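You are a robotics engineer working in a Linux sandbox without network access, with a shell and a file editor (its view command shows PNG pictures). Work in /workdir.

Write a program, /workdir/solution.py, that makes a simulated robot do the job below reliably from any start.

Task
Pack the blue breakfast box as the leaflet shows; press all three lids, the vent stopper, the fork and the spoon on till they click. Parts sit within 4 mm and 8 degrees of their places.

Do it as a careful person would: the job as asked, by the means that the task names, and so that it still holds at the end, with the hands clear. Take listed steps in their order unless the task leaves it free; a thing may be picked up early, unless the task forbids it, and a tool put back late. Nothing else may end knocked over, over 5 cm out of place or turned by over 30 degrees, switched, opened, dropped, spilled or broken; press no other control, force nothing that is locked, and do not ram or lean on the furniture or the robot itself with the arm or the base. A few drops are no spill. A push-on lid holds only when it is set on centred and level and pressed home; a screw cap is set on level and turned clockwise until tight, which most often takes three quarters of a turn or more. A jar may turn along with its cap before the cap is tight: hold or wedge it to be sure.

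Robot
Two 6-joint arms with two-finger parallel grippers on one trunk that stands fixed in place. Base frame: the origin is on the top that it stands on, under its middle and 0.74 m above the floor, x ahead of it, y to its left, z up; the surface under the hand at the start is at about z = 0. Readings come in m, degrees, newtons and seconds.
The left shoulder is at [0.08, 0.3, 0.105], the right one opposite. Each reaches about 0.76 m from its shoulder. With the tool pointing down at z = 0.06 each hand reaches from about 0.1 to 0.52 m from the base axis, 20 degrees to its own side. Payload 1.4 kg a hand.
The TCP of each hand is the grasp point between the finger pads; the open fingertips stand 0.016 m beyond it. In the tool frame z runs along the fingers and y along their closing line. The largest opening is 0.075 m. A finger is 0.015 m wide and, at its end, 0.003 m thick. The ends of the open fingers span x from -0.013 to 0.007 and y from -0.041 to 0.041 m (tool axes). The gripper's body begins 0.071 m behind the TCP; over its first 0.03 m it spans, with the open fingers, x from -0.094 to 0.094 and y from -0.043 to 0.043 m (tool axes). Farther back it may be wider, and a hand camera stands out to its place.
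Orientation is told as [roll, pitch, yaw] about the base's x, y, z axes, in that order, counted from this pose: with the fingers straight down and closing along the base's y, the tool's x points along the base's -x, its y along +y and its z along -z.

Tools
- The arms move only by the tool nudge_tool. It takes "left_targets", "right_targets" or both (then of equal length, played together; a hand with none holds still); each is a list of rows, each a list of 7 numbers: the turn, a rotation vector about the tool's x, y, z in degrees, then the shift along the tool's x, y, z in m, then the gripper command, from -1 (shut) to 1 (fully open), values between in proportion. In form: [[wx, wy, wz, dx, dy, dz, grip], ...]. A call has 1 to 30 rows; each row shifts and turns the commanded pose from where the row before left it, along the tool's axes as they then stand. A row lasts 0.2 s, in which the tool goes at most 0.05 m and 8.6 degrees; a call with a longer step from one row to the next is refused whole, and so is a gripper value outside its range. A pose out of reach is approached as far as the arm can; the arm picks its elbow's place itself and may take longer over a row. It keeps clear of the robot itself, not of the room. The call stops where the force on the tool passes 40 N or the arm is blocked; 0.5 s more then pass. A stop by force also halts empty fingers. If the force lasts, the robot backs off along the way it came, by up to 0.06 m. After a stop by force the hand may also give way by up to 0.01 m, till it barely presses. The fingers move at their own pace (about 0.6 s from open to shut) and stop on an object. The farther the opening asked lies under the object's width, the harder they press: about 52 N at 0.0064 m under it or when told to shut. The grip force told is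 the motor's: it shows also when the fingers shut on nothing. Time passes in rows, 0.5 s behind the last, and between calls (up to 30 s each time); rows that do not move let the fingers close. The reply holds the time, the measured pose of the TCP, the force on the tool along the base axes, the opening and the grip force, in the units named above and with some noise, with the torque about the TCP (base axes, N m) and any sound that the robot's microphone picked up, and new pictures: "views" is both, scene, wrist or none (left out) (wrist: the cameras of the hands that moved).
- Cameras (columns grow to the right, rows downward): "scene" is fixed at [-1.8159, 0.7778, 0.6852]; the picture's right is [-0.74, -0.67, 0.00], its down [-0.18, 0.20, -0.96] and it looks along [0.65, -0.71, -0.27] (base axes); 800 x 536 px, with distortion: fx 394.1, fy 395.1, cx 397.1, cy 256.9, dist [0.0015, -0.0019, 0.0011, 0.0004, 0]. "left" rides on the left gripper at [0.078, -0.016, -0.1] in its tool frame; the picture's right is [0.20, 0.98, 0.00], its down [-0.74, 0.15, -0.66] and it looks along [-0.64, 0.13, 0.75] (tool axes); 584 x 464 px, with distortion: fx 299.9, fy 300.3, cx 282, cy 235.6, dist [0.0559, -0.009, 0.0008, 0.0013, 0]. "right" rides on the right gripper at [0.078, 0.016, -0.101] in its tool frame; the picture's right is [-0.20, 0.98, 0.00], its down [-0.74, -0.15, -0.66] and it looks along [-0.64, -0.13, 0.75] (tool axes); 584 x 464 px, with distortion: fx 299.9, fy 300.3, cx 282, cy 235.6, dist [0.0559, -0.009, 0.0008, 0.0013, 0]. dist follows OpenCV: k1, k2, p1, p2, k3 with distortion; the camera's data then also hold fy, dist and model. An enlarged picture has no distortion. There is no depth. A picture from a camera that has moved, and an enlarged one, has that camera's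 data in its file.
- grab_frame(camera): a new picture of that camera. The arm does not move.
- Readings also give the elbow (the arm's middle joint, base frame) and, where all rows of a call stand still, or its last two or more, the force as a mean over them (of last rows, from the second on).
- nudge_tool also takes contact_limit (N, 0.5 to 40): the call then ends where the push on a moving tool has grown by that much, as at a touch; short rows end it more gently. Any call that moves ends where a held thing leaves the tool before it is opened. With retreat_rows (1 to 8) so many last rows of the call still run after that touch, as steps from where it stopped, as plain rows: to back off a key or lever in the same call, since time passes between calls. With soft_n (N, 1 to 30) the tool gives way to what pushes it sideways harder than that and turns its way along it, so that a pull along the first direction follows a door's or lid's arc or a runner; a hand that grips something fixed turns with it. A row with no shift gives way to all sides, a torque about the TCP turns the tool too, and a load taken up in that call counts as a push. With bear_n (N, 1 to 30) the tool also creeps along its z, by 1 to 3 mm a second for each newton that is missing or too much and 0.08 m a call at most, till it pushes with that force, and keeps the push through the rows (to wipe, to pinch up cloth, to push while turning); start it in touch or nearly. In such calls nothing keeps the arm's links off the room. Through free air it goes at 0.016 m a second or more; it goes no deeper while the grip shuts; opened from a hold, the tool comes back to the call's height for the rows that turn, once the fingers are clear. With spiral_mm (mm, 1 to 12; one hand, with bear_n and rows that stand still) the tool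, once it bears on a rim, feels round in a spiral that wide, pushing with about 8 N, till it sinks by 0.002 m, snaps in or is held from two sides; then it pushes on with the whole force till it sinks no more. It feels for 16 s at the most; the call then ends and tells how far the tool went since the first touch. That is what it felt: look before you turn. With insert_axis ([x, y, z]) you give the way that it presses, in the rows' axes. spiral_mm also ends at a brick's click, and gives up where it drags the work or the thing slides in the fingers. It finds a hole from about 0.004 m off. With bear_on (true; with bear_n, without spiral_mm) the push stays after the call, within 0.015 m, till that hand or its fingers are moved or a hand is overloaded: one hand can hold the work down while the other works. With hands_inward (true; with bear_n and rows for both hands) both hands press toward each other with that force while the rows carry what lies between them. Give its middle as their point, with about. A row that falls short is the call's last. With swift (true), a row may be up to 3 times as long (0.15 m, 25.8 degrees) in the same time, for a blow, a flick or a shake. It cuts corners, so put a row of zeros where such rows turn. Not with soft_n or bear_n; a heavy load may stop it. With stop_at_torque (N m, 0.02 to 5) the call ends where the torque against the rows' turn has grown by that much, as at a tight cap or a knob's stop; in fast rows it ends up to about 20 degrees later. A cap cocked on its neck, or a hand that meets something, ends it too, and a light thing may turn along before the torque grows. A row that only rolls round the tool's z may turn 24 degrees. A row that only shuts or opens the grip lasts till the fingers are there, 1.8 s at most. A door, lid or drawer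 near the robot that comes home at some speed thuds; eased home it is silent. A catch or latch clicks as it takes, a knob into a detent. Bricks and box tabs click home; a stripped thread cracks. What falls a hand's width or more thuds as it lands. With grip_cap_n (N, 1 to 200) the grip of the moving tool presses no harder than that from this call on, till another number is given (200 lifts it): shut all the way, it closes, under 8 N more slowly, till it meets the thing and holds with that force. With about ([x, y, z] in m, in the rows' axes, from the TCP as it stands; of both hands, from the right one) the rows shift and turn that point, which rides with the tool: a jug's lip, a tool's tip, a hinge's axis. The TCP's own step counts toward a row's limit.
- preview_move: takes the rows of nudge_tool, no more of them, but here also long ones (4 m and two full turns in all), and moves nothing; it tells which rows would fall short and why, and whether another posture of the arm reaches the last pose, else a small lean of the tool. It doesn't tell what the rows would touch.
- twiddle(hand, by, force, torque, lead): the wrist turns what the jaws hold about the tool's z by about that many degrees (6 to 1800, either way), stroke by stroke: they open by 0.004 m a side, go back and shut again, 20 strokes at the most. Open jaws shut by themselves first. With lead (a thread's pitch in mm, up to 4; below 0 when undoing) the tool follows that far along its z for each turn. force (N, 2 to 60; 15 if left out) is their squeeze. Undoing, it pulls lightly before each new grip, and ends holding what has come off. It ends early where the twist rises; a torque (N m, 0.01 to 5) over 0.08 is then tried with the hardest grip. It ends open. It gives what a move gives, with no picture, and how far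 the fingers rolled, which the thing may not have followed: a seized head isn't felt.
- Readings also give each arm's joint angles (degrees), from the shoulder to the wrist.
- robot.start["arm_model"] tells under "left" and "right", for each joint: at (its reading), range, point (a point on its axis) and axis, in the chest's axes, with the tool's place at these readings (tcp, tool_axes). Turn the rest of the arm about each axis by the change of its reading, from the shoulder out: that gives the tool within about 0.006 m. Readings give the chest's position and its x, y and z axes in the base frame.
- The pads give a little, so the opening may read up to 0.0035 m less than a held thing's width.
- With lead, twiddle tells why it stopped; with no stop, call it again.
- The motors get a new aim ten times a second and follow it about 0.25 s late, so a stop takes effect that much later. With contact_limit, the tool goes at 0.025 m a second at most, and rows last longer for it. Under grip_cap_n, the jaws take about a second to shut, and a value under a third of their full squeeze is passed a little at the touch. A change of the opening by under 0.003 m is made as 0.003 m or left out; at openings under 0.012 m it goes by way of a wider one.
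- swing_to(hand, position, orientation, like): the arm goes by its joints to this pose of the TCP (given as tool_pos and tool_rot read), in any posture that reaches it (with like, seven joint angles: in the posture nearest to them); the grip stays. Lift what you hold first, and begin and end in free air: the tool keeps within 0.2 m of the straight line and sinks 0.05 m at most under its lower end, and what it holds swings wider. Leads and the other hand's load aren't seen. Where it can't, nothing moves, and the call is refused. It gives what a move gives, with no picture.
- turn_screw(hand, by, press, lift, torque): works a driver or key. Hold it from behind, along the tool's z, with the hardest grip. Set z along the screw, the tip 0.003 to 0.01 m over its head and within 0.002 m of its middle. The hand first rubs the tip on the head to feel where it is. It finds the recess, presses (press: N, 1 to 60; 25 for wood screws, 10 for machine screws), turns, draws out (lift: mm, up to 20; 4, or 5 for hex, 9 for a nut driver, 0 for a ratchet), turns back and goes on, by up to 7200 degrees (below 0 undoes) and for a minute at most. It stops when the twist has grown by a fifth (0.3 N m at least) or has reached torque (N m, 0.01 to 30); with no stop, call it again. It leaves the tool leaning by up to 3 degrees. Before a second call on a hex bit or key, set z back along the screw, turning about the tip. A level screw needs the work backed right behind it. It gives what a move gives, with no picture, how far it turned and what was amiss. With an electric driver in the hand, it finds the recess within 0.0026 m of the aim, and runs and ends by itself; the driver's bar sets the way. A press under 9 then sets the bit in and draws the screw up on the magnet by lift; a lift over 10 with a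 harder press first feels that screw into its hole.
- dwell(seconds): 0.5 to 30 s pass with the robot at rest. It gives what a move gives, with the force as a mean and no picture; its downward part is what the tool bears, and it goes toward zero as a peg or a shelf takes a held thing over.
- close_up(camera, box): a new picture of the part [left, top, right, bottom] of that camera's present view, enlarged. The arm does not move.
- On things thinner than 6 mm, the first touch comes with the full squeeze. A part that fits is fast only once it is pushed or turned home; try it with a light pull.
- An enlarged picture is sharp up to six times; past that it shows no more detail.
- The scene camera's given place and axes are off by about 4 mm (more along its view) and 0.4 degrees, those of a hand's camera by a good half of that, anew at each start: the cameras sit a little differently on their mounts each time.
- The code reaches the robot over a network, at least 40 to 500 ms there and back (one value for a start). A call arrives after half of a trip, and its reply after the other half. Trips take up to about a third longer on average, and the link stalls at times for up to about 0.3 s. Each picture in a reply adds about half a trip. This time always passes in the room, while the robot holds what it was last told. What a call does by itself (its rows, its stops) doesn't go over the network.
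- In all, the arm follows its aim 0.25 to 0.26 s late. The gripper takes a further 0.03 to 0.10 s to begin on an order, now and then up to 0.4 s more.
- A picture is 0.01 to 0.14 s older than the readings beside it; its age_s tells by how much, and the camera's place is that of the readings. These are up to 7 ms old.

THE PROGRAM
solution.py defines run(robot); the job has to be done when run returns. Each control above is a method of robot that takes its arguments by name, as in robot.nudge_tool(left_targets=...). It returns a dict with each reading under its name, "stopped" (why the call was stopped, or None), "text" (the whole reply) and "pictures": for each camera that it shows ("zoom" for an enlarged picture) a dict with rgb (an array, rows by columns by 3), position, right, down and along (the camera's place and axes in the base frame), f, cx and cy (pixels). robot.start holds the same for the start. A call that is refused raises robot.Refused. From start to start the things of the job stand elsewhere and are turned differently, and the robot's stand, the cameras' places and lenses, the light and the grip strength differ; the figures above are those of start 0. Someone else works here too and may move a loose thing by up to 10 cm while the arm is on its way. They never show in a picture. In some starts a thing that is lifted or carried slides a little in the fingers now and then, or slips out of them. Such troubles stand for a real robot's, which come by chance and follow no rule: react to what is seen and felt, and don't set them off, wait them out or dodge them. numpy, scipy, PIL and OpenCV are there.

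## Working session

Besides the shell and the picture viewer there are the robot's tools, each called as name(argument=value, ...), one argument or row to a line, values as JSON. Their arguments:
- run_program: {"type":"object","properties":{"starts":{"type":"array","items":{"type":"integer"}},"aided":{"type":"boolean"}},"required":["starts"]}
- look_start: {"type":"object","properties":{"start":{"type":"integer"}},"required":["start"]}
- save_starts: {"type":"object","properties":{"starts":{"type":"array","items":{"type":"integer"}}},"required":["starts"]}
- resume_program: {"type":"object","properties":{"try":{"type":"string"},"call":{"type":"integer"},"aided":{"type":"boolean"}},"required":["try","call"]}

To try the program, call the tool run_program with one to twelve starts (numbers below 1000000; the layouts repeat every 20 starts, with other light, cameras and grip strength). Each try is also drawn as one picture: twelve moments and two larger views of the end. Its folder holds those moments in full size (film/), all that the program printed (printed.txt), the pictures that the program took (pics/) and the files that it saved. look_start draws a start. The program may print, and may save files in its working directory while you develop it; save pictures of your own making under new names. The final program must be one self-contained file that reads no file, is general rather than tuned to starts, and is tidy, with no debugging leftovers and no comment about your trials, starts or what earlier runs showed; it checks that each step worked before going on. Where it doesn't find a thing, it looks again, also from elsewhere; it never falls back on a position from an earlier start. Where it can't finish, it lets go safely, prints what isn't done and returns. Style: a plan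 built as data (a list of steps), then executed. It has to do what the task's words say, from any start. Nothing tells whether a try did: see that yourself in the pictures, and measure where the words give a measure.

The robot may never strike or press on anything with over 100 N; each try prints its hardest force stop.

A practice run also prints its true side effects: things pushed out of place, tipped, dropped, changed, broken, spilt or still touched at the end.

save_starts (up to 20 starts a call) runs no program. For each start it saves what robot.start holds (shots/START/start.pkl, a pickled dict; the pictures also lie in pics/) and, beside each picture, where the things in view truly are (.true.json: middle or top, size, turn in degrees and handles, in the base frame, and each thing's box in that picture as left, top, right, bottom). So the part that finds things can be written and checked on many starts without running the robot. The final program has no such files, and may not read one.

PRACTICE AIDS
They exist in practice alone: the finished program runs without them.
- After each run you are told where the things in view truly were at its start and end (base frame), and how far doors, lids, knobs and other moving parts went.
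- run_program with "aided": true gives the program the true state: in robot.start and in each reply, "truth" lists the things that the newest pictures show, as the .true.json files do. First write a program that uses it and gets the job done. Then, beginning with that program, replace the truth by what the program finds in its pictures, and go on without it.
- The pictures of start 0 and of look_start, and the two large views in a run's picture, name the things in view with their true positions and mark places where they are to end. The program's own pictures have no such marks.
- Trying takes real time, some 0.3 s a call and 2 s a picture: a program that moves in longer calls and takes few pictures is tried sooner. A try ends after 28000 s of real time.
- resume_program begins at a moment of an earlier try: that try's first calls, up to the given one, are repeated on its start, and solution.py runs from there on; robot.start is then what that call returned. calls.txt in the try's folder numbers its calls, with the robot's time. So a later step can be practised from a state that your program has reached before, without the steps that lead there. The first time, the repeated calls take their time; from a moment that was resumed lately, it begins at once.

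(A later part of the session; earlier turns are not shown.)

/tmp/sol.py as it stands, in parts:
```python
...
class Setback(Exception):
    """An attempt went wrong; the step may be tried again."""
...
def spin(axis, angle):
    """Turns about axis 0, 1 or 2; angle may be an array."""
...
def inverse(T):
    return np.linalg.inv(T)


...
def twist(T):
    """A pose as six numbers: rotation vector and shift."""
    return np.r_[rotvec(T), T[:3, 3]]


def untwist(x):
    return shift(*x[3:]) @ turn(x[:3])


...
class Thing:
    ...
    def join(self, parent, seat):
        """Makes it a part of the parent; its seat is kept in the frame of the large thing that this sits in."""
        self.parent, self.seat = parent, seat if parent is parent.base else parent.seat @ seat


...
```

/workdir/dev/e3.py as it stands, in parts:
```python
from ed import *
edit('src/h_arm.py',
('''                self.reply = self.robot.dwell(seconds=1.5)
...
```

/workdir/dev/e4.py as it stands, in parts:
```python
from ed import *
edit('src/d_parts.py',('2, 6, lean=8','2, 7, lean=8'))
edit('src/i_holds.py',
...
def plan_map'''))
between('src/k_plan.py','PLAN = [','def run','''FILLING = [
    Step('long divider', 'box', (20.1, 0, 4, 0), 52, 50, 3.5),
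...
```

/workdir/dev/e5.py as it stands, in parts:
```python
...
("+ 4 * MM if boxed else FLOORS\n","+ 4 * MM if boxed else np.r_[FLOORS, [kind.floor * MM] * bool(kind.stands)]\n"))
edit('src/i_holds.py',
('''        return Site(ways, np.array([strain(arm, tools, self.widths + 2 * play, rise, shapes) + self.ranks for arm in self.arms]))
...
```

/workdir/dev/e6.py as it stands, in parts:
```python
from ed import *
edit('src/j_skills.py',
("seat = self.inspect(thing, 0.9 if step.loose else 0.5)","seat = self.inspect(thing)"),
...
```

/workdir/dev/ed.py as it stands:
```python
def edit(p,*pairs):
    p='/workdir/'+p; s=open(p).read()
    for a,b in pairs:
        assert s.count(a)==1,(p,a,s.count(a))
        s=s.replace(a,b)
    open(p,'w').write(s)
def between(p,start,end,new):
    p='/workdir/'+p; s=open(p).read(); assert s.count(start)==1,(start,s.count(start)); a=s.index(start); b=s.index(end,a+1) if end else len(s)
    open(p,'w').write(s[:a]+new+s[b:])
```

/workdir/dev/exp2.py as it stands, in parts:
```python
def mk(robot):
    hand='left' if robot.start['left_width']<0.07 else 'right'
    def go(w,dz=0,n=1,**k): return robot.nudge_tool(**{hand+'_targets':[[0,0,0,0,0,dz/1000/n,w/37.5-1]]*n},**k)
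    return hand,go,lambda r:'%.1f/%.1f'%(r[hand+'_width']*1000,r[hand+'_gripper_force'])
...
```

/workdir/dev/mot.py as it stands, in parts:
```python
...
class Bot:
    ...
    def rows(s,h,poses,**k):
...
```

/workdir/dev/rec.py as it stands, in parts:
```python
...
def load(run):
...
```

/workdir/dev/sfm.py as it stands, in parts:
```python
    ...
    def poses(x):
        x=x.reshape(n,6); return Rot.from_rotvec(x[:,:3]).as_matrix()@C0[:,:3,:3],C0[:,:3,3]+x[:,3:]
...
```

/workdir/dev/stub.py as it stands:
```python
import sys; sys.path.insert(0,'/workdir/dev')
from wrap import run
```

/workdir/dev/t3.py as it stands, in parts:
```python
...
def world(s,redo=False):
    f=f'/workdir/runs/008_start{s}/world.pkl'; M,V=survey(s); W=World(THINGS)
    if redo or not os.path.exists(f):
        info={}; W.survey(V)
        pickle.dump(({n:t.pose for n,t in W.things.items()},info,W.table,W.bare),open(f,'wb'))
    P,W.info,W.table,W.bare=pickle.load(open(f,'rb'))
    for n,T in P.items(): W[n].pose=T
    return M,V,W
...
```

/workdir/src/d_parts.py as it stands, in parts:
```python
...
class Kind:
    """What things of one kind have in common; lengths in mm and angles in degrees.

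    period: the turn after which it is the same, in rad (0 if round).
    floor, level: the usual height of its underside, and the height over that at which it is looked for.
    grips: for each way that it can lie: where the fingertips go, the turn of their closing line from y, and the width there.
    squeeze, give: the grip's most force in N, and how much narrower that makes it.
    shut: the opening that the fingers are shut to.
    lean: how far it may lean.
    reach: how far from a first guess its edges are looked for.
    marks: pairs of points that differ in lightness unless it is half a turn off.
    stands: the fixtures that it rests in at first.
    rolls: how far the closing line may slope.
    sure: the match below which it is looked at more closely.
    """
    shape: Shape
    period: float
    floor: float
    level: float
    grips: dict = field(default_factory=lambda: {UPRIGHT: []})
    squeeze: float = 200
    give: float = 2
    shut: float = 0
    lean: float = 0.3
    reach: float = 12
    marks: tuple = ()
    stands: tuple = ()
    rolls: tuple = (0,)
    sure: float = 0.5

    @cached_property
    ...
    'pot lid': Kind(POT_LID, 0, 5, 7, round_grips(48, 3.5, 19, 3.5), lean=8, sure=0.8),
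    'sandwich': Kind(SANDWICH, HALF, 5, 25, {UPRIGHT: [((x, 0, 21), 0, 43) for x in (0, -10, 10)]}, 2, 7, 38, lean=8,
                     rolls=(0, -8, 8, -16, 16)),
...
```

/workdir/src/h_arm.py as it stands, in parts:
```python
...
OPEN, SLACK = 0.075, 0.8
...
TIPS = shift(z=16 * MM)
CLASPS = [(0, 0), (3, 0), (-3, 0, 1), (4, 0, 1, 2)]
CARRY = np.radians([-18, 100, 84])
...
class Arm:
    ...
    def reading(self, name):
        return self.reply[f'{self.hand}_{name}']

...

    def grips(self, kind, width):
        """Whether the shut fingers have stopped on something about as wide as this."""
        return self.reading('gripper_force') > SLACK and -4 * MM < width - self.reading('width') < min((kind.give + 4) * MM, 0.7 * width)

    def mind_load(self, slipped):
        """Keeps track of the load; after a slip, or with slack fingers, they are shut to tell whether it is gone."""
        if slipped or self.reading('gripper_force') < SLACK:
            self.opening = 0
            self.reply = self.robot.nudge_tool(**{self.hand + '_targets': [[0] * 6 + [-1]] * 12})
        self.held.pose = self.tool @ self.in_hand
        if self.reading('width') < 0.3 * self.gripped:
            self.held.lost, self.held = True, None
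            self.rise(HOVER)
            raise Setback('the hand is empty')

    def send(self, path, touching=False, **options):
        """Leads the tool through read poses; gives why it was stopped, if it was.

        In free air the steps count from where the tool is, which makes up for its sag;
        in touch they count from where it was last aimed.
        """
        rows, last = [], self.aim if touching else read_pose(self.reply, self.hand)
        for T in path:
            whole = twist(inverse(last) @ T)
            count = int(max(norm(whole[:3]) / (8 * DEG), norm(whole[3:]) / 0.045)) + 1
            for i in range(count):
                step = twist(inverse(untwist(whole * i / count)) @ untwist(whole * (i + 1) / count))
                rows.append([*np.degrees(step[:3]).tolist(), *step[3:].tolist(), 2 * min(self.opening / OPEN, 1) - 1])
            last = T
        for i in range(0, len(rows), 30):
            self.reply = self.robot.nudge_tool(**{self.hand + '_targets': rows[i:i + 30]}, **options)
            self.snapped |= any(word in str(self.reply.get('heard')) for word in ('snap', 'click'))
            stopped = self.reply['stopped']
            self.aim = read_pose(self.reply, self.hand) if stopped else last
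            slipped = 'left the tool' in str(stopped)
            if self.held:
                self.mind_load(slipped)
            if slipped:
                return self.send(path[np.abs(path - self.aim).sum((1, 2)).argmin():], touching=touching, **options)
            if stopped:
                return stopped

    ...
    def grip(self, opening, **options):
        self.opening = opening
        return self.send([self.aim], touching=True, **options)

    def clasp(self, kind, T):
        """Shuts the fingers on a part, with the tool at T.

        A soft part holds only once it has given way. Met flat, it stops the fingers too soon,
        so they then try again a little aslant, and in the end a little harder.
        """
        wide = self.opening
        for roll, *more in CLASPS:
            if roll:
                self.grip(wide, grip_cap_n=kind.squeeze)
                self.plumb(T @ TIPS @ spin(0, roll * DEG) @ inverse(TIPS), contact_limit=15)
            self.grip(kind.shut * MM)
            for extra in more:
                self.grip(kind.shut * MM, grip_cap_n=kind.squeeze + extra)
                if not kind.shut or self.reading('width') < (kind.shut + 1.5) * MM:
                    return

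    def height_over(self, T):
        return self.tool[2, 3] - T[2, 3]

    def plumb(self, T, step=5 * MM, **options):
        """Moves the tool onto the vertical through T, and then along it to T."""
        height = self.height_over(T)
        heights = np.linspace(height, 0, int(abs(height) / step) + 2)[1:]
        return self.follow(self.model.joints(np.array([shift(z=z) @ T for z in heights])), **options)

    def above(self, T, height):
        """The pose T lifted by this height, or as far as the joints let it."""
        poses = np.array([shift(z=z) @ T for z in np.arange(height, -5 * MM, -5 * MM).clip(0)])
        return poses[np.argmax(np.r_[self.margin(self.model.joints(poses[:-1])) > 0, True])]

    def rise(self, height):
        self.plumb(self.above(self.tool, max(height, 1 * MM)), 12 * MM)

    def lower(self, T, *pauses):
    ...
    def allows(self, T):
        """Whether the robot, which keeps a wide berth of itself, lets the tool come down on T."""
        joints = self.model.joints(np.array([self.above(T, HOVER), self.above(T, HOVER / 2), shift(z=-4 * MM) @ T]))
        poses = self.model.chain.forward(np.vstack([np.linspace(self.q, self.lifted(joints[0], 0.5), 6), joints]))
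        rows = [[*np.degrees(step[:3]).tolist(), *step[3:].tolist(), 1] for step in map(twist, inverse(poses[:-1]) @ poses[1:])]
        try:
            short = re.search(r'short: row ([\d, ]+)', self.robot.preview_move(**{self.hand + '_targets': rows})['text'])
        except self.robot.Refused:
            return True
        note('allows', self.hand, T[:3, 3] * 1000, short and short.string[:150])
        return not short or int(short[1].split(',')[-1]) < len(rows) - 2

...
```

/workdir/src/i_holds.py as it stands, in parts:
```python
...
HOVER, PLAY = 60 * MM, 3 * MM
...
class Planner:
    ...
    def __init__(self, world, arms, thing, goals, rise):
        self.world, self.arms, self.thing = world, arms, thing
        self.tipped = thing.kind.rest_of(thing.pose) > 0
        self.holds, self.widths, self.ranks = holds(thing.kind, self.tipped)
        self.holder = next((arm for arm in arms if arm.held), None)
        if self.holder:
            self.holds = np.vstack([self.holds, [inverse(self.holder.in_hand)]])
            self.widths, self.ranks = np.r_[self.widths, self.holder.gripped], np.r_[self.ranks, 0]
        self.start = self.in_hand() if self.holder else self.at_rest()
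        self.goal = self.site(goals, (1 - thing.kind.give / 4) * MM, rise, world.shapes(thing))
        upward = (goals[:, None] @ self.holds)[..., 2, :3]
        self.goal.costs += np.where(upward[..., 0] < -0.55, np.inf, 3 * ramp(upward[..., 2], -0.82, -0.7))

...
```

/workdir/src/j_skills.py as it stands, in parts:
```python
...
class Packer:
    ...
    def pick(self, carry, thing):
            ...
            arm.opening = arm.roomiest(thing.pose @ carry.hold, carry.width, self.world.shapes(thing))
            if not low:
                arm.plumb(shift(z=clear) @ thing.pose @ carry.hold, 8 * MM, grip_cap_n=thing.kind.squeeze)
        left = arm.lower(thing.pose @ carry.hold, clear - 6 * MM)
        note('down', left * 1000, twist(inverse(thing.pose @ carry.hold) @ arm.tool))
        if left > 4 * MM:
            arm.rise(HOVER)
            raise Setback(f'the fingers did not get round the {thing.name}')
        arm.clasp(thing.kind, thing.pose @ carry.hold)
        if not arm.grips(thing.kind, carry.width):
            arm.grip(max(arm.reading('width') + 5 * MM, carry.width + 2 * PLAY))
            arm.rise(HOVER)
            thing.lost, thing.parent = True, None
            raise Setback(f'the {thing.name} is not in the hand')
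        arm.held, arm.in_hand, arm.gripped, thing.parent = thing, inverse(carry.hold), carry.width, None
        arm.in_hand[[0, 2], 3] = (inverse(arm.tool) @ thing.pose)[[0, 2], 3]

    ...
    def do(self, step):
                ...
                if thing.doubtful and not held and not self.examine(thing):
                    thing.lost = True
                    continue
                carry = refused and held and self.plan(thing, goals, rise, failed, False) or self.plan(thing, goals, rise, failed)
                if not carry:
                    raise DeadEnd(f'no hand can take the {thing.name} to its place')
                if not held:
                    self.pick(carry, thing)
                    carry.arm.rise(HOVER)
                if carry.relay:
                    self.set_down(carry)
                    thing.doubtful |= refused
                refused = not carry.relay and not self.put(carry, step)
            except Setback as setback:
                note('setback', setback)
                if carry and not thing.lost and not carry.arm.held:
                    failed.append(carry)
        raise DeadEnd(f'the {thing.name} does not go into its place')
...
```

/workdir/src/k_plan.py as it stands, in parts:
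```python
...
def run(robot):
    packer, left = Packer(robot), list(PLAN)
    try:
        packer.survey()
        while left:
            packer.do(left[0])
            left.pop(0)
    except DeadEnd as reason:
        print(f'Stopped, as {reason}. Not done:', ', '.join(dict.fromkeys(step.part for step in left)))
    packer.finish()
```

View /workdir/v/a.png

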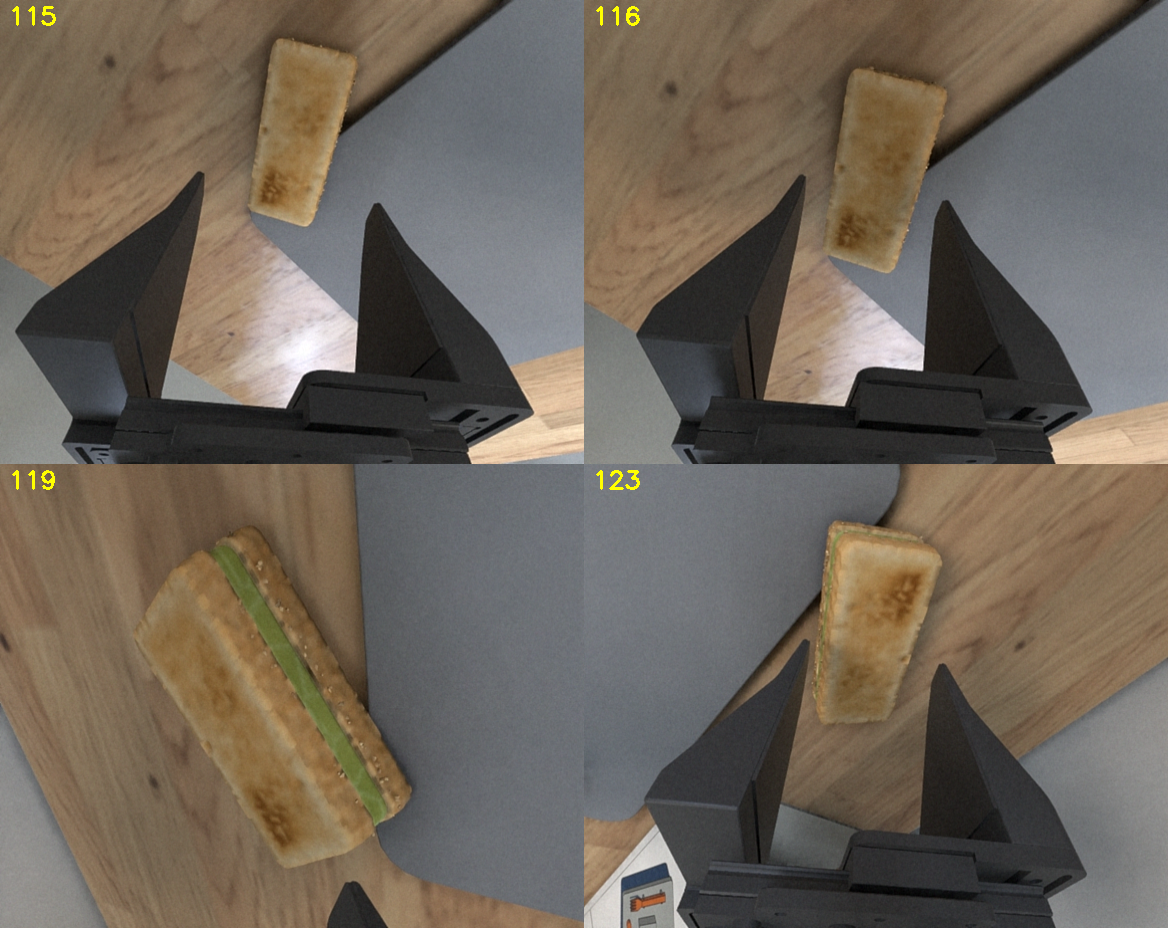

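```bash
cd /workdir; cat >> dev/exp2.py <<'EOF'
def lift(robot,asks,wide=57,step=-3,n=5):
    hand,go,f=mk(robot)
    for ask in asks:
        go(wide,grip_cap_n=2); out=[f(go(ask)),f(go(ask))]; t0=robot.dwell(seconds=0.5)['t']; k=0
        for i in range(n):
            r=go(ask,step); k+=1; out.append(f(r)+'!'*bool(r['stopped']))
            if r['stopped']: break
        else:
            for i in range(8):
                r=robot.dwell(seconds=3); out.append('.'+f(r))
                if r[hand+'_gripper_force']<0.6 or r[hand+'_width']<0.03: break
        print(ask,*out)
        if r[hand+'_gripper_force']<0.6 or r[hand+'_width']<0.03: go(wide)
        go(ask if r[hand+'_gripper_force']>0.6 and r[hand+'_width']>0.03 else wide,-step*k/3,1) if 0 else None
        w=ask if r[hand+'_gripper_force']>0.6 and r[hand+'_width']>0.03 else wide
        go(w,-step*k,3); go(wide)
EOF
cat > solution.py <<'EOF'
import sys; sys.path.insert(0,'/workdir/dev')
from exp2 import *
def run(robot): lift(robot,(38,0,38,0,38,0))
EOF
```

```text
(no output)
```

resume_program(
  try="057_start86",
  call=352,
)

```text
start 86: the program ran to its end; ended at 964 s after 95 calls; force stops 0; side effects: lunch sandwich1 is still touched; picture: runs/060_start86/film.png
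truly, at the start (base frame, m): blue breakfast box middle [0.286, 0.203, 0.028], turned -90.0 degrees; long divider middle [0.354, 0.378, 0.033], turned -90.0 degrees; short divider middle [0.209, 0.38, 0.033], turned 0.0 degrees; green dip pot middle [0.101, 0.532, 0.018], turned 6.0 degrees; red dip pot middle [0.184, 0.545, 0.028], turned -90.0 degrees; toasted sandwich middle [0.461, 0.559, 0.023], turned 127.0 degrees; toasted sandwich middle [0.358, 0.567, 0.026], turned -105.0 degrees; green pot lid middle [0.264, 0.46, 0.015], turned -90.0 degrees; red pot lid middle [0.397, 0.431, 0.015], turned -2.0 degrees; box lid middle [0.391, -0.117, 0.026], turned 167.0 degrees; orange vent stopper middle [0.096, 0.022, 0.009], turned -165.0 degrees; orange fork middle [0.172, -0.039, 0.023], turned -93.0 degrees; orange spoon middle [0.231, -0.042, 0.023], turned -93.0 degrees; napkin middle [0.276, -0.37, 0.024], its own corners [[0.283, -0.385, 0.001], [0.339, -0.451, 0.005], [0.352, -0.379, 0.031], [0.157, -0.283, 0.003]], 23% lying open; grey packing board middle [0.294, 0.485, 0.013], turned -90.0 degrees; black packing board middle [0.279, -0.091, 0.009], turned -93.0 degrees
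truly, at the end (base frame, m): blue breakfast box middle [0.285, 0.203, 0.028], turned -89.0 degrees; long divider middle [0.286, 0.181, 0.027], turned -90.0 degrees; short divider middle [0.286, 0.146, 0.027], turned -90.0 degrees; toasted sandwich middle [0.465, 0.564, 0.022], turned 128.0 degrees; toasted sandwich middle [0.258, 0.239, 0.02], turned 90.0 degrees; green pot lid middle [0.316, 0.145, 0.037], turned 153.0 degrees; red pot lid middle [0.255, 0.144, 0.037], turned -63.0 degrees; box lid middle [0.391, -0.117, 0.026], turned 167.0 degrees; orange vent stopper middle [0.096, 0.022, 0.009], turned -165.0 degrees; orange fork middle [0.172, -0.039, 0.023], turned -93.0 degrees; orange spoon middle [0.231, -0.042, 0.023], turned -93.0 degrees; grey packing board middle [0.294, 0.486, 0.013], turned -90.0 degrees; napkin middle [0.276, -0.37, 0.024], its own corners [[0.283, -0.385, 0.001], [0.339, -0.451, 0.005], [0.352, -0.379, 0.031], [0.157, -0.283, 0.003]], 23% lying open; leaflet middle [0.558, 0.196, 0.133], turned -90.0 degrees
38 43.7/8.0 42.1/2.8 42.1/2.8 42.1/1.9 42.1/1.7 41.7/1.2 39.0/3.2 .39.0/2.6 .39.0/3.2 .39.0/2.7 .39.0/2.6 .39.0/3.1 .39.0/2.8 .39.0/2.8 .39.0/2.8
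0 44.9/1.4 44.9/1.9 39.8/3.8 39.8/4.5 39.8/3.8 39.8/4.0 39.8/3.9 .39.8/4.1 .39.8/4.3 .39.8/4.6 .39.8/4.5 .39.8/4.3 .39.8/4.3 .39.8/4.6 .39.8/4.1
38 43.3/2.4 43.3/1.8 43.3/1.6 43.3/1.2 38.2/7.4 37.8/4.7!
0 44.9/2.0 44.9/1.5 44.9/2.3 40.6/3.6 40.6/3.1 40.2/2.2 40.2/2.7 .40.2/2.7 .40.2/2.1 .40.2/2.3 .40.2/2.1 .40.2/2.2 .40.2/2.6 .40.2/2.2 .40.2/1.7
38 43.7/3.1 43.7/2.6 43.3/2.1 41.7/14.8 37.4/6.4!
0 44.1/6.0 43.3/3.0 43.3/2.3 43.3/0.8 41.3/16.0 38.2/1.8 38.6/3.5 .38.6/2.8 .38.6/3.4 .38.6/3.6 .38.6/3.4 .38.6/3.6 .38.6/2.9 .38.6/4.3 .38.6/3.3
```

resume_program(
  try="041_start60",
  call=297,
)

```text
start 60: the program ran to its end; ended at 823 s after 114 calls; force stops 0; side effects: none; picture: runs/061_start60/film.png
truly, at the start (base frame, m): blue breakfast box middle [0.306, -0.043, 0.028], turned -97.0 degrees; long divider middle [0.404, 0.128, 0.033], turned -90.0 degrees; short divider middle [0.259, 0.13, 0.033], turned 0.0 degrees; green dip pot middle [0.135, 0.151, 0.018], turned -166.0 degrees; red dip pot middle [0.234, 0.295, 0.028], turned -90.0 degrees; toasted sandwich middle [0.501, 0.359, 0.024], turned -55.0 degrees; toasted sandwich middle [0.173, 0.007, 0.016], turned -111.0 degrees; red pot lid middle [0.291, 0.379, 0.015], turned -117.0 degrees; box lid middle [0.461, -0.399, 0.026], turned -171.0 degrees; orange fork middle [0.234, -0.309, 0.023], turned -90.0 degrees; orange spoon middle [0.294, -0.308, 0.023], turned -90.0 degrees; black packing board middle [0.344, -0.355, 0.009], turned -90.0 degrees; grey packing board middle [0.344, 0.235, 0.013], turned -90.0 degrees; leaflet middle [0.609, -0.066, 0.133], turned -91.0 degrees; napkin middle [0.326, -0.62, 0.024], its own corners [[0.333, -0.635, 0.001], [0.389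, -0.701, 0.005], [0.402, -0.629, 0.031], [0.207, -0.533, 0.003]], 23% lying open
truly, at the end (base frame, m): blue breakfast box middle [0.306, -0.045, 0.028], turned -97.0 degrees; long divider middle [0.303, -0.067, 0.027], turned -98.0 degrees; toasted sandwich middle [0.284, -0.003, 0.02], turned -97.0 degrees; toasted sandwich middle [0.173, 0.007, 0.016], turned -112.0 degrees; green pot lid middle [0.329, -0.106, 0.037], turned 7.0 degrees; box lid middle [0.461, -0.399, 0.026], turned -171.0 degrees; orange spoon middle [0.294, -0.308, 0.023], turned -90.0 degrees; grey packing board middle [0.344, 0.235, 0.013], turned -90.0 degrees; black packing board middle [0.344, -0.355, 0.009], turned -90.0 degrees; leaflet middle [0.609, -0.066, 0.133], turned -91.0 degrees
38 42.2/2.6 42.2/1.6 42.3/2.6 42.2/1.9 42.2/2.4 42.2/1.6 42.2/2.1 .42.2/1.9 .42.2/1.4 .42.2/2.3 .42.2/1.8 .42.2/2.4 .42.2/2.1 .42.2/2.3 .42.2/1.9
0 42.6/2.1 42.6/2.4 42.6/2.4 42.6/2.1 42.6/3.1 42.6/2.5 42.6/1.8 .42.6/2.3 .42.6/2.4 .42.6/2.7 .42.6/2.1 .42.6/1.7 .42.6/2.0 .42.6/2.5 .42.6/2.1
38 44.0/1.6 44.0/1.1 44.0/1.5 44.0/1.5 44.0/1.5 44.0/2.3 44.0/1.9 .44.0/1.8 .44.0/1.9 .44.0/1.4 .44.0/2.0 .44.0/2.0 .44.0/1.5 .44.0/1.9 .44.0/1.8
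0 41.4/2.4 41.4/2.0 41.5/2.1 41.4/2.3 41.4/1.9 41.4/2.2 41.4/2.4 .41.4/2.4 .41.4/2.4 .41.4/2.2 .41.4/2.2 .41.4/2.3 .41.4/2.3 .41.4/2.1 .41.4/2.1
38 40.0/1.7 40.0/2.3 40.0/2.0 40.0/2.0 40.0/2.7 40.0/1.7 40.0/2.4 .40.0/2.1 .40.0/2.2 .40.0/2.3 .40.0/2.0 .40.0/2.2 .40.0/1.9 .40.0/2.3 .40.0/2.5
0 42.5/3.0 42.5/2.8 42.3/2.2 42.3/1.9 42.3/2.0 42.3/2.2 42.3/2.2 .42.3/2.1 .42.3/2.9 .42.2/1.2 .42.2/0.8 .42.2/1.2 .42.0/9.5 .0.0/3.9
```

```bash
cd /workdir; cp dev/stub.py solution.py; ./py - <<'EOF'
from ed import *
between('src/h_arm.py',"    def clasp(","    def height_over(",'''    def clasp(self, kind, T, width):
        """Shuts the fingers on a part, with the tool at T; tells whether they have stopped on something as wide as it.

        A soft part holds only once it has given way. Met flat, it stops the fingers too soon, so they try again aslant.
        """
        wide = self.opening
        for roll, give in CLASPS if kind.shut else CLASPS[:1]:
            if roll:
                self.grip(wide)
                self.plumb(T @ TIPS @ spin(0, roll * DEG) @ inverse(TIPS), contact_limit=15)
            for _ in range(2):
                self.grip(kind.shut * MM)
            less = width - self.reading('width')
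            if less > give * MM:
                break
        return self.reading('gripper_force') > SLACK and -4 * MM < less < min((14 if kind.shut else 6) * MM, 0.7 * width)

''')
between('src/h_arm.py',"    def grips(","    def send(",'''    def mind_load(self, slipped):
        """Keeps track of the load. After a slip the fingers get time to settle, and slack fingers are shut."""
        for opening in (self.opening, 0):
            if slipped or self.reading('gripper_force') < SLACK:
                self.opening, slipped = opening, False
                self.reply = self.robot.nudge_tool(**{self.hand + '_targets': [self.row(np.zeros(6))] * 12})
        self.held.pose = self.tool @ self.in_hand
        if self.reading('width') < 0.3 * self.gripped:
            self.held.lost, self.held = True, None
            self.rise(HOVER)
            raise Setback('the hand is empty')

    def row(self, step):
        return [*np.degrees(step[:3]).tolist(), *step[3:].tolist(), 2 * min(self.opening / OPEN, 1) - 1]

''')
edit('src/h_arm.py',
("""                step = twist(inverse(untwist(whole * i / count)) @ untwist(whole * (i + 1) / count))
                rows.append([*np.degrees(step[:3]).tolist(), *step[3:].tolist(), 2 * min(self.opening / OPEN, 1) - 1])
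""","""                rows.append(self.row(twist(inverse(untwist(whole * i / count)) @ untwist(whole * (i + 1) / count))))
"""),
("""        rows = [[*np.degrees(step[:3]).tolist(), *step[3:].tolist(), 1] for step in map(twist, inverse(poses[:-1]) @ poses[1:])]
""","""        rows = [self.row(twist(step))[:6] + [1] for step in inverse(poses[:-1]) @ poses[1:]]
"""),
("CLASPS = [(0, 0), (3, 0), (-3, 0, 1), (4, 0, 1, 2)]","CLASPS = [(0, 3.5), (3, 3.2), (-3, 3), (2, 2.5), (-2, 2.5), (4, 2), (-4, 0)]"),
("""    def rise(self, height):
        self.plumb(self.above(self.tool, max(height, 1 * MM)), 12 * MM)
""","""    def rise(self, height, step=12 * MM):
        self.plumb(self.above(self.tool, max(height, 1 * MM)), step)
"""))
edit('src/j_skills.py',
("""        arm.clasp(thing.kind, thing.pose @ carry.hold)
        if not arm.grips(thing.kind, carry.width):
""","""        if not arm.clasp(thing.kind, thing.pose @ carry.hold, carry.width):
"""),
("""                    carry.arm.rise(HOVER)
""","""                    if thing.kind.shut:
                        carry.arm.rise(14 * MM, 0.7 * MM)
                    carry.arm.rise(HOVER - 14 * MM * bool(thing.kind.shut))
"""))
edit('src/d_parts.py',
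("""    squeeze, give: the grip's most force in N, and how much narrower that makes it.
    shut: the opening that the fingers are shut to.
""","""    squeeze: the grip's most force in N.
    shut: for a soft thing, the opening that the fingers are shut to.
"""),
("    give: float = 2\n",""),("}, 2, 7, 38, lean=8,","}, 2, 38, lean=8,"))
edit('src/i_holds.py',("(1 - thing.kind.give / 4) * MM","(-0.75 if thing.kind.shut else 0.5) * MM"))
edit('src/k_plan.py',
("""        print(f'Stopped, as {reason}. Not done:', ', '.join(dict.fromkeys(step.part for step in left)))
""","""        parts = [step.part for step in left if step is left[0] or not packer.world[step.part].parent]
        print(f'Stopped, as {reason}. Not done:', ', '.join(dict.fromkeys(parts)))
"""))
EOF
grep -n "give" src/*.py | grep -v "gives" | cut -c1-120; ls runs/057_start86/ | grep state | tr '\n' ' '; echo "057_start86 344 1" > dev/resume.txt
```

```text
src/b_chain.py:74:    """Where a hand and its camera truly are, given the joint readings.
src/b_chain.py:77:    give and the play of the joints that carry weight.
src/c_shape.py:41:    The edges are those of the outline solids, if these are given apart, and
src/e_view.py:34:        """Which points are in the picture and clear of the screens, given as (shape, pose)."""
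src/g_world.py:225:        """Fits a guess to the nearest views, of which those that were not calibrated may give a litt
src/h_arm.py:140:        A soft part holds only once it has given way. Met flat, it stops the fingers too soon, so they 
src/h_arm.py:143:        for roll, give in CLASPS if kind.shut else CLASPS[:1]:
src/h_arm.py:150:            if less > give * MM:
src/i_holds.py:77:    """A place of a part, given by its alike poses, and the cost of each hold there: by arm, pose and 
src/i_holds.py:131:        """The cost of getting to each spot, by way of others, from a site; both are given by the cos
state_112.pkl state_162.pkl state_193.pkl state_233.pkl state_276.pkl state_34.pkl state_344.pkl state_70.pkl 
```

```bash
cd /workdir; ls; wc -l src/*; cat dev/resume.txt; cat solution.py | head -30
```

```text
dev
lg
mont.py
nl
pics
py
runs
shots
sm
solution.py
src
src_bak_020
src_bak_040
start0
tab.py
v
   114 src/a_geom.py
   116 src/b_chain.py
   113 src/c_shape.py
   158 src/d_parts.py
    33 src/d_tint.py
   159 src/e_view.py
    84 src/f_calib.py
   272 src/g_world.py
   253 src/h_arm.py
   184 src/i_holds.py
   452 src/j_skills.py
    68 src/k_plan.py
  2006 total
057_start86 344 1
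import sys; sys.path.insert(0,'/workdir/dev')
from wrap import run
```

```bash
cd /workdir; cat src/h_arm.py
```

```text
# -------------------------------------------------------------------- moving

OPEN, SLACK = 0.075, 0.8
FINGER_SKIN = FINGERS[0].skin(3 * MM)
BODY_SKIN = np.vstack([PALM.skin(15 * MM), BRACKET.skin(15 * MM)])
LINK_SKIN = LINK.skin(30 * MM)
TIPS = shift(z=16 * MM)
CLASPS = [(0, 3.5), (3, 3.2), (-3, 3), (2, 2.5), (-2, 2.5), (4, 2), (-4, 0)]
CARRY = np.radians([-18, 100, 84])
MIRROR = {'left': np.ones(6), 'right': np.array([-1, 1, 1, 1, -1, -1])}


def gaps(points, shapes, limit, table=True):
    """For each set of points, its least distance from the table and the shapes, up to a limit."""
    least = np.minimum(points[..., 2] + (not table), limit)
    low, high = points.min((0, 1)) - limit, points.max((0, 1)) + limit
    for shape, T in shapes:
        corners = apply(T, shape.corners)
        if (corners.min(0) < high).all() and (corners.max(0) > low).all():
            local = apply(inverse(T), points)
            near = ((local > shape.low - limit) & (local < shape.high + limit)).all(-1)
            least[near] = np.minimum(least[near], shape.distance(local[near]))
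    return least.min(1)


class Arm:
    """One arm. Poses are true poses of the tool, as the calibrated model gives them."""

    def __init__(self, robot, hand):
        self.robot, self.hand = robot, hand
        self.model = Model(robot.start, hand)
        self.reply = robot.start
        self.aim, self.opening = read_pose(robot.start, hand), OPEN
        self.held, self.in_hand, self.gripped, self.snapped = None, None, 0.0, False
        picture = robot.start['pictures'][hand]
        self.size, self.f = np.array(picture['rgb'].shape[1::-1]), picture['f']

    def reading(self, name):
        return self.reply[f'{self.hand}_{name}']

    @property
    def q(self):
        return self.model.chain.solve(read_pose(self.reply, self.hand))

    @property
    def tool(self):
        return self.model.tool(self.q)

    @cached_property
    def stances(self):
        """Many postures with the hand over the table, and the camera's pose in each."""
        low, high = np.radians([(-100, -60, 45, 120, -70, -110), (70, 50, 150, 200, 70, 110)])
        q = np.random.default_rng(0).uniform(low, high, (300000, 6)) * MIRROR[self.hand]
        q[:, 3] -= q[:, 1] + q[:, 2]
        wrists = self.model.chain.frames(q)[3][:, :3, 3] - self.model.chain.base
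        q = q[(self.margin(q) > 4 * DEG) & (wrists[:, 0] * np.cos(q[:, 0]) + wrists[:, 1] * np.sin(q[:, 0]) > 0.08)]
        tools = self.model.tool(q)
        high = tools[:, 2, 3] > 0.09
        return q[high], tools[high] @ self.model.mount

    def links(self, q):
        """The poses of the pieces that make up the arm from the shoulder to the wrist."""
        shoulder, elbow, end = (self.model.foot @ T for T in self.model.chain.frames(q)[:3])
        return [shoulder @ shift(z=0.15), elbow, elbow @ shift(z=0.14), end @ shift(z=-0.02)]

    def shapes(self, q=None):
        """The shapes of the arm and its load, now or in the posture q."""
        q = self.q if q is None else q
        tool = self.model.tool(q)
        load = [(self.held.kind.shape, tool @ self.in_hand)] if self.held else []
        return hand_shapes(tool, self.reading('width')) + [(BRACKET, tool)] + [(LINK, T) for T in self.links(q)] + load

    def skin(self, q, opening, load=()):
        """Points on the arm, and on its load, for each posture."""
        tool, finger = self.model.tool(q), FINGER_SKIN + np.multiply.outer(opening, [[0, 0.5, 0]])
        hand = [apply(tool, points) for points in (finger, finger * [1, -1, 1], BODY_SKIN, *load)]
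        return np.concatenate(hand + [apply(T, LINK_SKIN) for T in self.links(q)], axis=1)

    def margin(self, q):
        """How far the joints are from their limits, and the elbow from straight."""
        low, high = self.model.chain.limits.T
        straight = q[..., 2] - self.model.chain.crank - 20 * DEG
        return np.nan_to_num(np.minimum(np.minimum(q - low, high - q).min(-1), straight), nan=-1)

    def mind_load(self, slipped):
        """Keeps track of the load. After a slip the fingers get time to settle, and slack fingers are shut."""
        for opening in (self.opening, 0):
            if slipped or self.reading('gripper_force') < SLACK:
                self.opening, slipped = opening, False
                self.reply = self.robot.nudge_tool(**{self.hand + '_targets': [self.row(np.zeros(6))] * 12})
        self.held.pose = self.tool @ self.in_hand
        if self.reading('width') < 0.3 * self.gripped:
            self.held.lost, self.held = True, None
            self.rise(HOVER)
            raise Setback('the hand is empty')

    def row(self, step):
        return [*np.degrees(step[:3]).tolist(), *step[3:].tolist(), 2 * min(self.opening / OPEN, 1) - 1]

    def send(self, path, touching=False, **options):
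        """Leads the tool through read poses; gives why it was stopped, if it was.

        In free air the steps count from where the tool is, which makes up for its sag;
        in touch they count from where it was last aimed.
        """
        rows, last = [], self.aim if touching else read_pose(self.reply, self.hand)
        for T in path:
            whole = twist(inverse(last) @ T)
            count = int(max(norm(whole[:3]) / (8 * DEG), norm(whole[3:]) / 0.045)) + 1
            for i in range(count):
                rows.append(self.row(twist(inverse(untwist(whole * i / count)) @ untwist(whole * (i + 1) / count))))
            last = T
        for i in range(0, len(rows), 30):
            self.reply = self.robot.nudge_tool(**{self.hand + '_targets': rows[i:i + 30]}, **options)
            self.snapped |= any(word in str(self.reply.get('heard')) for word in ('snap', 'click'))
            stopped = self.reply['stopped']
            self.aim = read_pose(self.reply, self.hand) if stopped else last
            slipped = 'left the tool' in str(stopped)
            if self.held:
                self.mind_load(slipped)
            if slipped:
                return self.send(path[np.abs(path - self.aim).sum((1, 2)).argmin():], touching=touching, **options)
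            if stopped:
                return stopped

    def follow(self, joints, **options):
        if (self.margin(joints) < -15 * DEG).any():
            raise Setback('a pose is out of reach')
        return self.send(self.model.chain.forward(joints), **options)

    def grip(self, opening, **options):
        self.opening = opening
        return self.send([self.aim], touching=True, **options)

    def clasp(self, kind, T, width):
        """Shuts the fingers on a part, with the tool at T; tells whether they have stopped on something as wide as it.

        A soft part holds only once it has given way. Met flat, it stops the fingers too soon, so they try again aslant.
        """
        wide = self.opening
        for roll, give in CLASPS if kind.shut else CLASPS[:1]:
            if roll:
                self.grip(wide)
                self.plumb(T @ TIPS @ spin(0, roll * DEG) @ inverse(TIPS), contact_limit=15)
            for _ in range(2):
                self.grip(kind.shut * MM)
            less = width - self.reading('width')
            if less > give * MM:
                break
        return self.reading('gripper_force') > SLACK and -4 * MM < less < min((14 if kind.shut else 6) * MM, 0.7 * width)

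    def height_over(self, T):
        return self.tool[2, 3] - T[2, 3]

    def plumb(self, T, step=5 * MM, **options):
        """Moves the tool onto the vertical through T, and then along it to T."""
        height = self.height_over(T)
        heights = np.linspace(height, 0, int(abs(height) / step) + 2)[1:]
        return self.follow(self.model.joints(np.array([shift(z=z) @ T for z in heights])), **options)

    def above(self, T, height):
        """The pose T lifted by this height, or as far as the joints let it."""
        poses = np.array([shift(z=z) @ T for z in np.arange(height, -5 * MM, -5 * MM).clip(0)])
        return poses[np.argmax(np.r_[self.margin(self.model.joints(poses[:-1])) > 0, True])]

    def rise(self, height, step=12 * MM):
        self.plumb(self.above(self.tool, max(height, 1 * MM)), step)

    def lower(self, T, *pauses):
        """Lowers the tool gently onto T, setting it in line at each pause; gives how far above T it ends.

        Friction can stop the arm too, so a stop counts only if a short push gets no further.
        """
        for pause in [p for p in pauses if p < self.height_over(T) - 1 * MM] + [0]:
            goal = shift(z=pause) @ T
            while self.plumb(goal, contact_limit=15) and self.height_over(goal) > 2 * MM:
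                before = self.height_over(goal)
                self.plumb(shift(z=max(before - 6 * MM, 0)) @ goal)
                if before - self.height_over(goal) < 2.5 * MM or self.height_over(goal) < 2 * MM:
                    break
            if self.height_over(goal) > 3 * MM:
                self.ease()
                break
        return self.height_over(T)

    def press(self):
        """Pushes the load straight down, harder and harder, until it snaps in."""
        q, chain, aim = self.q, self.model.chain, self.aim
        wind_up = chain.wind_up(q, self.in_hand[:3, 3])
        for force in range(10, 71, 5):
            if self.snapped or self.send([chain.forward(q + force * wind_up)] * 2, touching=True):
                break
            note('press', force, twist(inverse(chain.forward(q)) @ chain.forward(self.q)))
            if self.reading('ft_force')[2] > 36:
                break
        self.ease()

    def ease(self):
        """Takes the push off."""
        self.send([read_pose(self.reply, self.hand)] * 2, touching=True)

    def roomiest(self, T, width, shapes):
        """The opening at which the fingers, with the tool at T, are farthest from both a part and the shapes."""
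        plays = np.arange(1.5, 7, 0.5) * MM
        fingers = np.array([FINGER_SKIN + [0, width / 2 + play, 0] for play in plays])
        room = gaps(apply(T, np.concatenate([fingers, fingers * [1, -1, 1]], axis=1)), shapes, 8 * MM, table=False)
        return max(width + 2 * plays[np.minimum(room, plays).argmax()], 12.5 * MM)

    def lifted(self, q, share):
        """The posture q with the hand drawn up and in."""
        return np.r_[q[0], q[1:4] + share * (CARRY - q[1:4]), q[4:]]

    def route(self, goal, shapes):
        """A way through joint space that keeps clear of the shapes, lifted as far as that takes."""
        load = [apply(self.in_hand, self.held.kind.shape.skin(10 * MM))] if self.held else []
        start, pace, routes = self.q, 0.05 if self.held else 0.09, []
        for lift in (0, 0.1, 0.2, 0.35, 0.6, 1):
            corners = [start, self.lifted(start, lift), self.lifted(goal, lift), goal]
            path = np.vstack([np.linspace(a, b, int(np.abs(b - a).max() / pace) + 2)[1:]
                              for a, b in zip(corners, corners[1:]) if (a != b).any()])
            room = gaps(self.skin(np.vstack([start, path]), max(self.opening, self.reading('width')), load), shapes, 30 * MM)
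            steps = np.arange(len(room))
            wanted = np.minimum(np.minimum(room[0] + 4 * MM * steps, room[-1] + 4 * MM * steps[::-1]), 28 * MM)
            routes.append(((room - wanted).min() + 3 * MM, path))
            if routes[-1][0] > 0:
                return path
        return max(routes, key=lambda route: route[0])[1]

    def allows(self, T):
        """Whether the robot, which keeps a wide berth of itself, lets the tool come down on T."""
        joints = self.model.joints(np.array([self.above(T, HOVER), self.above(T, HOVER / 2), shift(z=-4 * MM) @ T]))
        poses = self.model.chain.forward(np.vstack([np.linspace(self.q, self.lifted(joints[0], 0.5), 6), joints]))
        rows = [self.row(twist(step))[:6] + [1] for step in inverse(poses[:-1]) @ poses[1:]]
        try:
            short = re.search(r'short: row ([\d, ]+)', self.robot.preview_move(**{self.hand + '_targets': rows})['text'])
        except self.robot.Refused:
            return True
        note('allows', self.hand, T[:3, 3] * 1000, short and short.string[:150])
        return not short or int(short[1].split(',')[-1]) < len(rows) - 2

    def look(self, points=None):
        """A picture, enlarged to the points if there are any."""
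        low, high = np.zeros(2), self.size
        if points is not None:
            local = apply(inverse(self.tool @ self.model.mount), points)
            pixels = local[:, :2] / local[:, 2:].clip(1e-3) * self.f + self.size / 2
            half = self.size * np.clip((np.ptp(pixels, axis=0) / self.size).max() / 2 + 0.06, 0.15, 0.5)
            middle = np.clip((pixels.min(0) + pixels.max(0)) / 2, half, self.size - half)
            low, high = middle - half, middle + half
        picture = self.robot.close_up(camera=self.hand, box=np.r_[low, high].astype(int).tolist())['pictures']['zoom']
        return View(self.model, self.q, self.reading('width'), picture)
```

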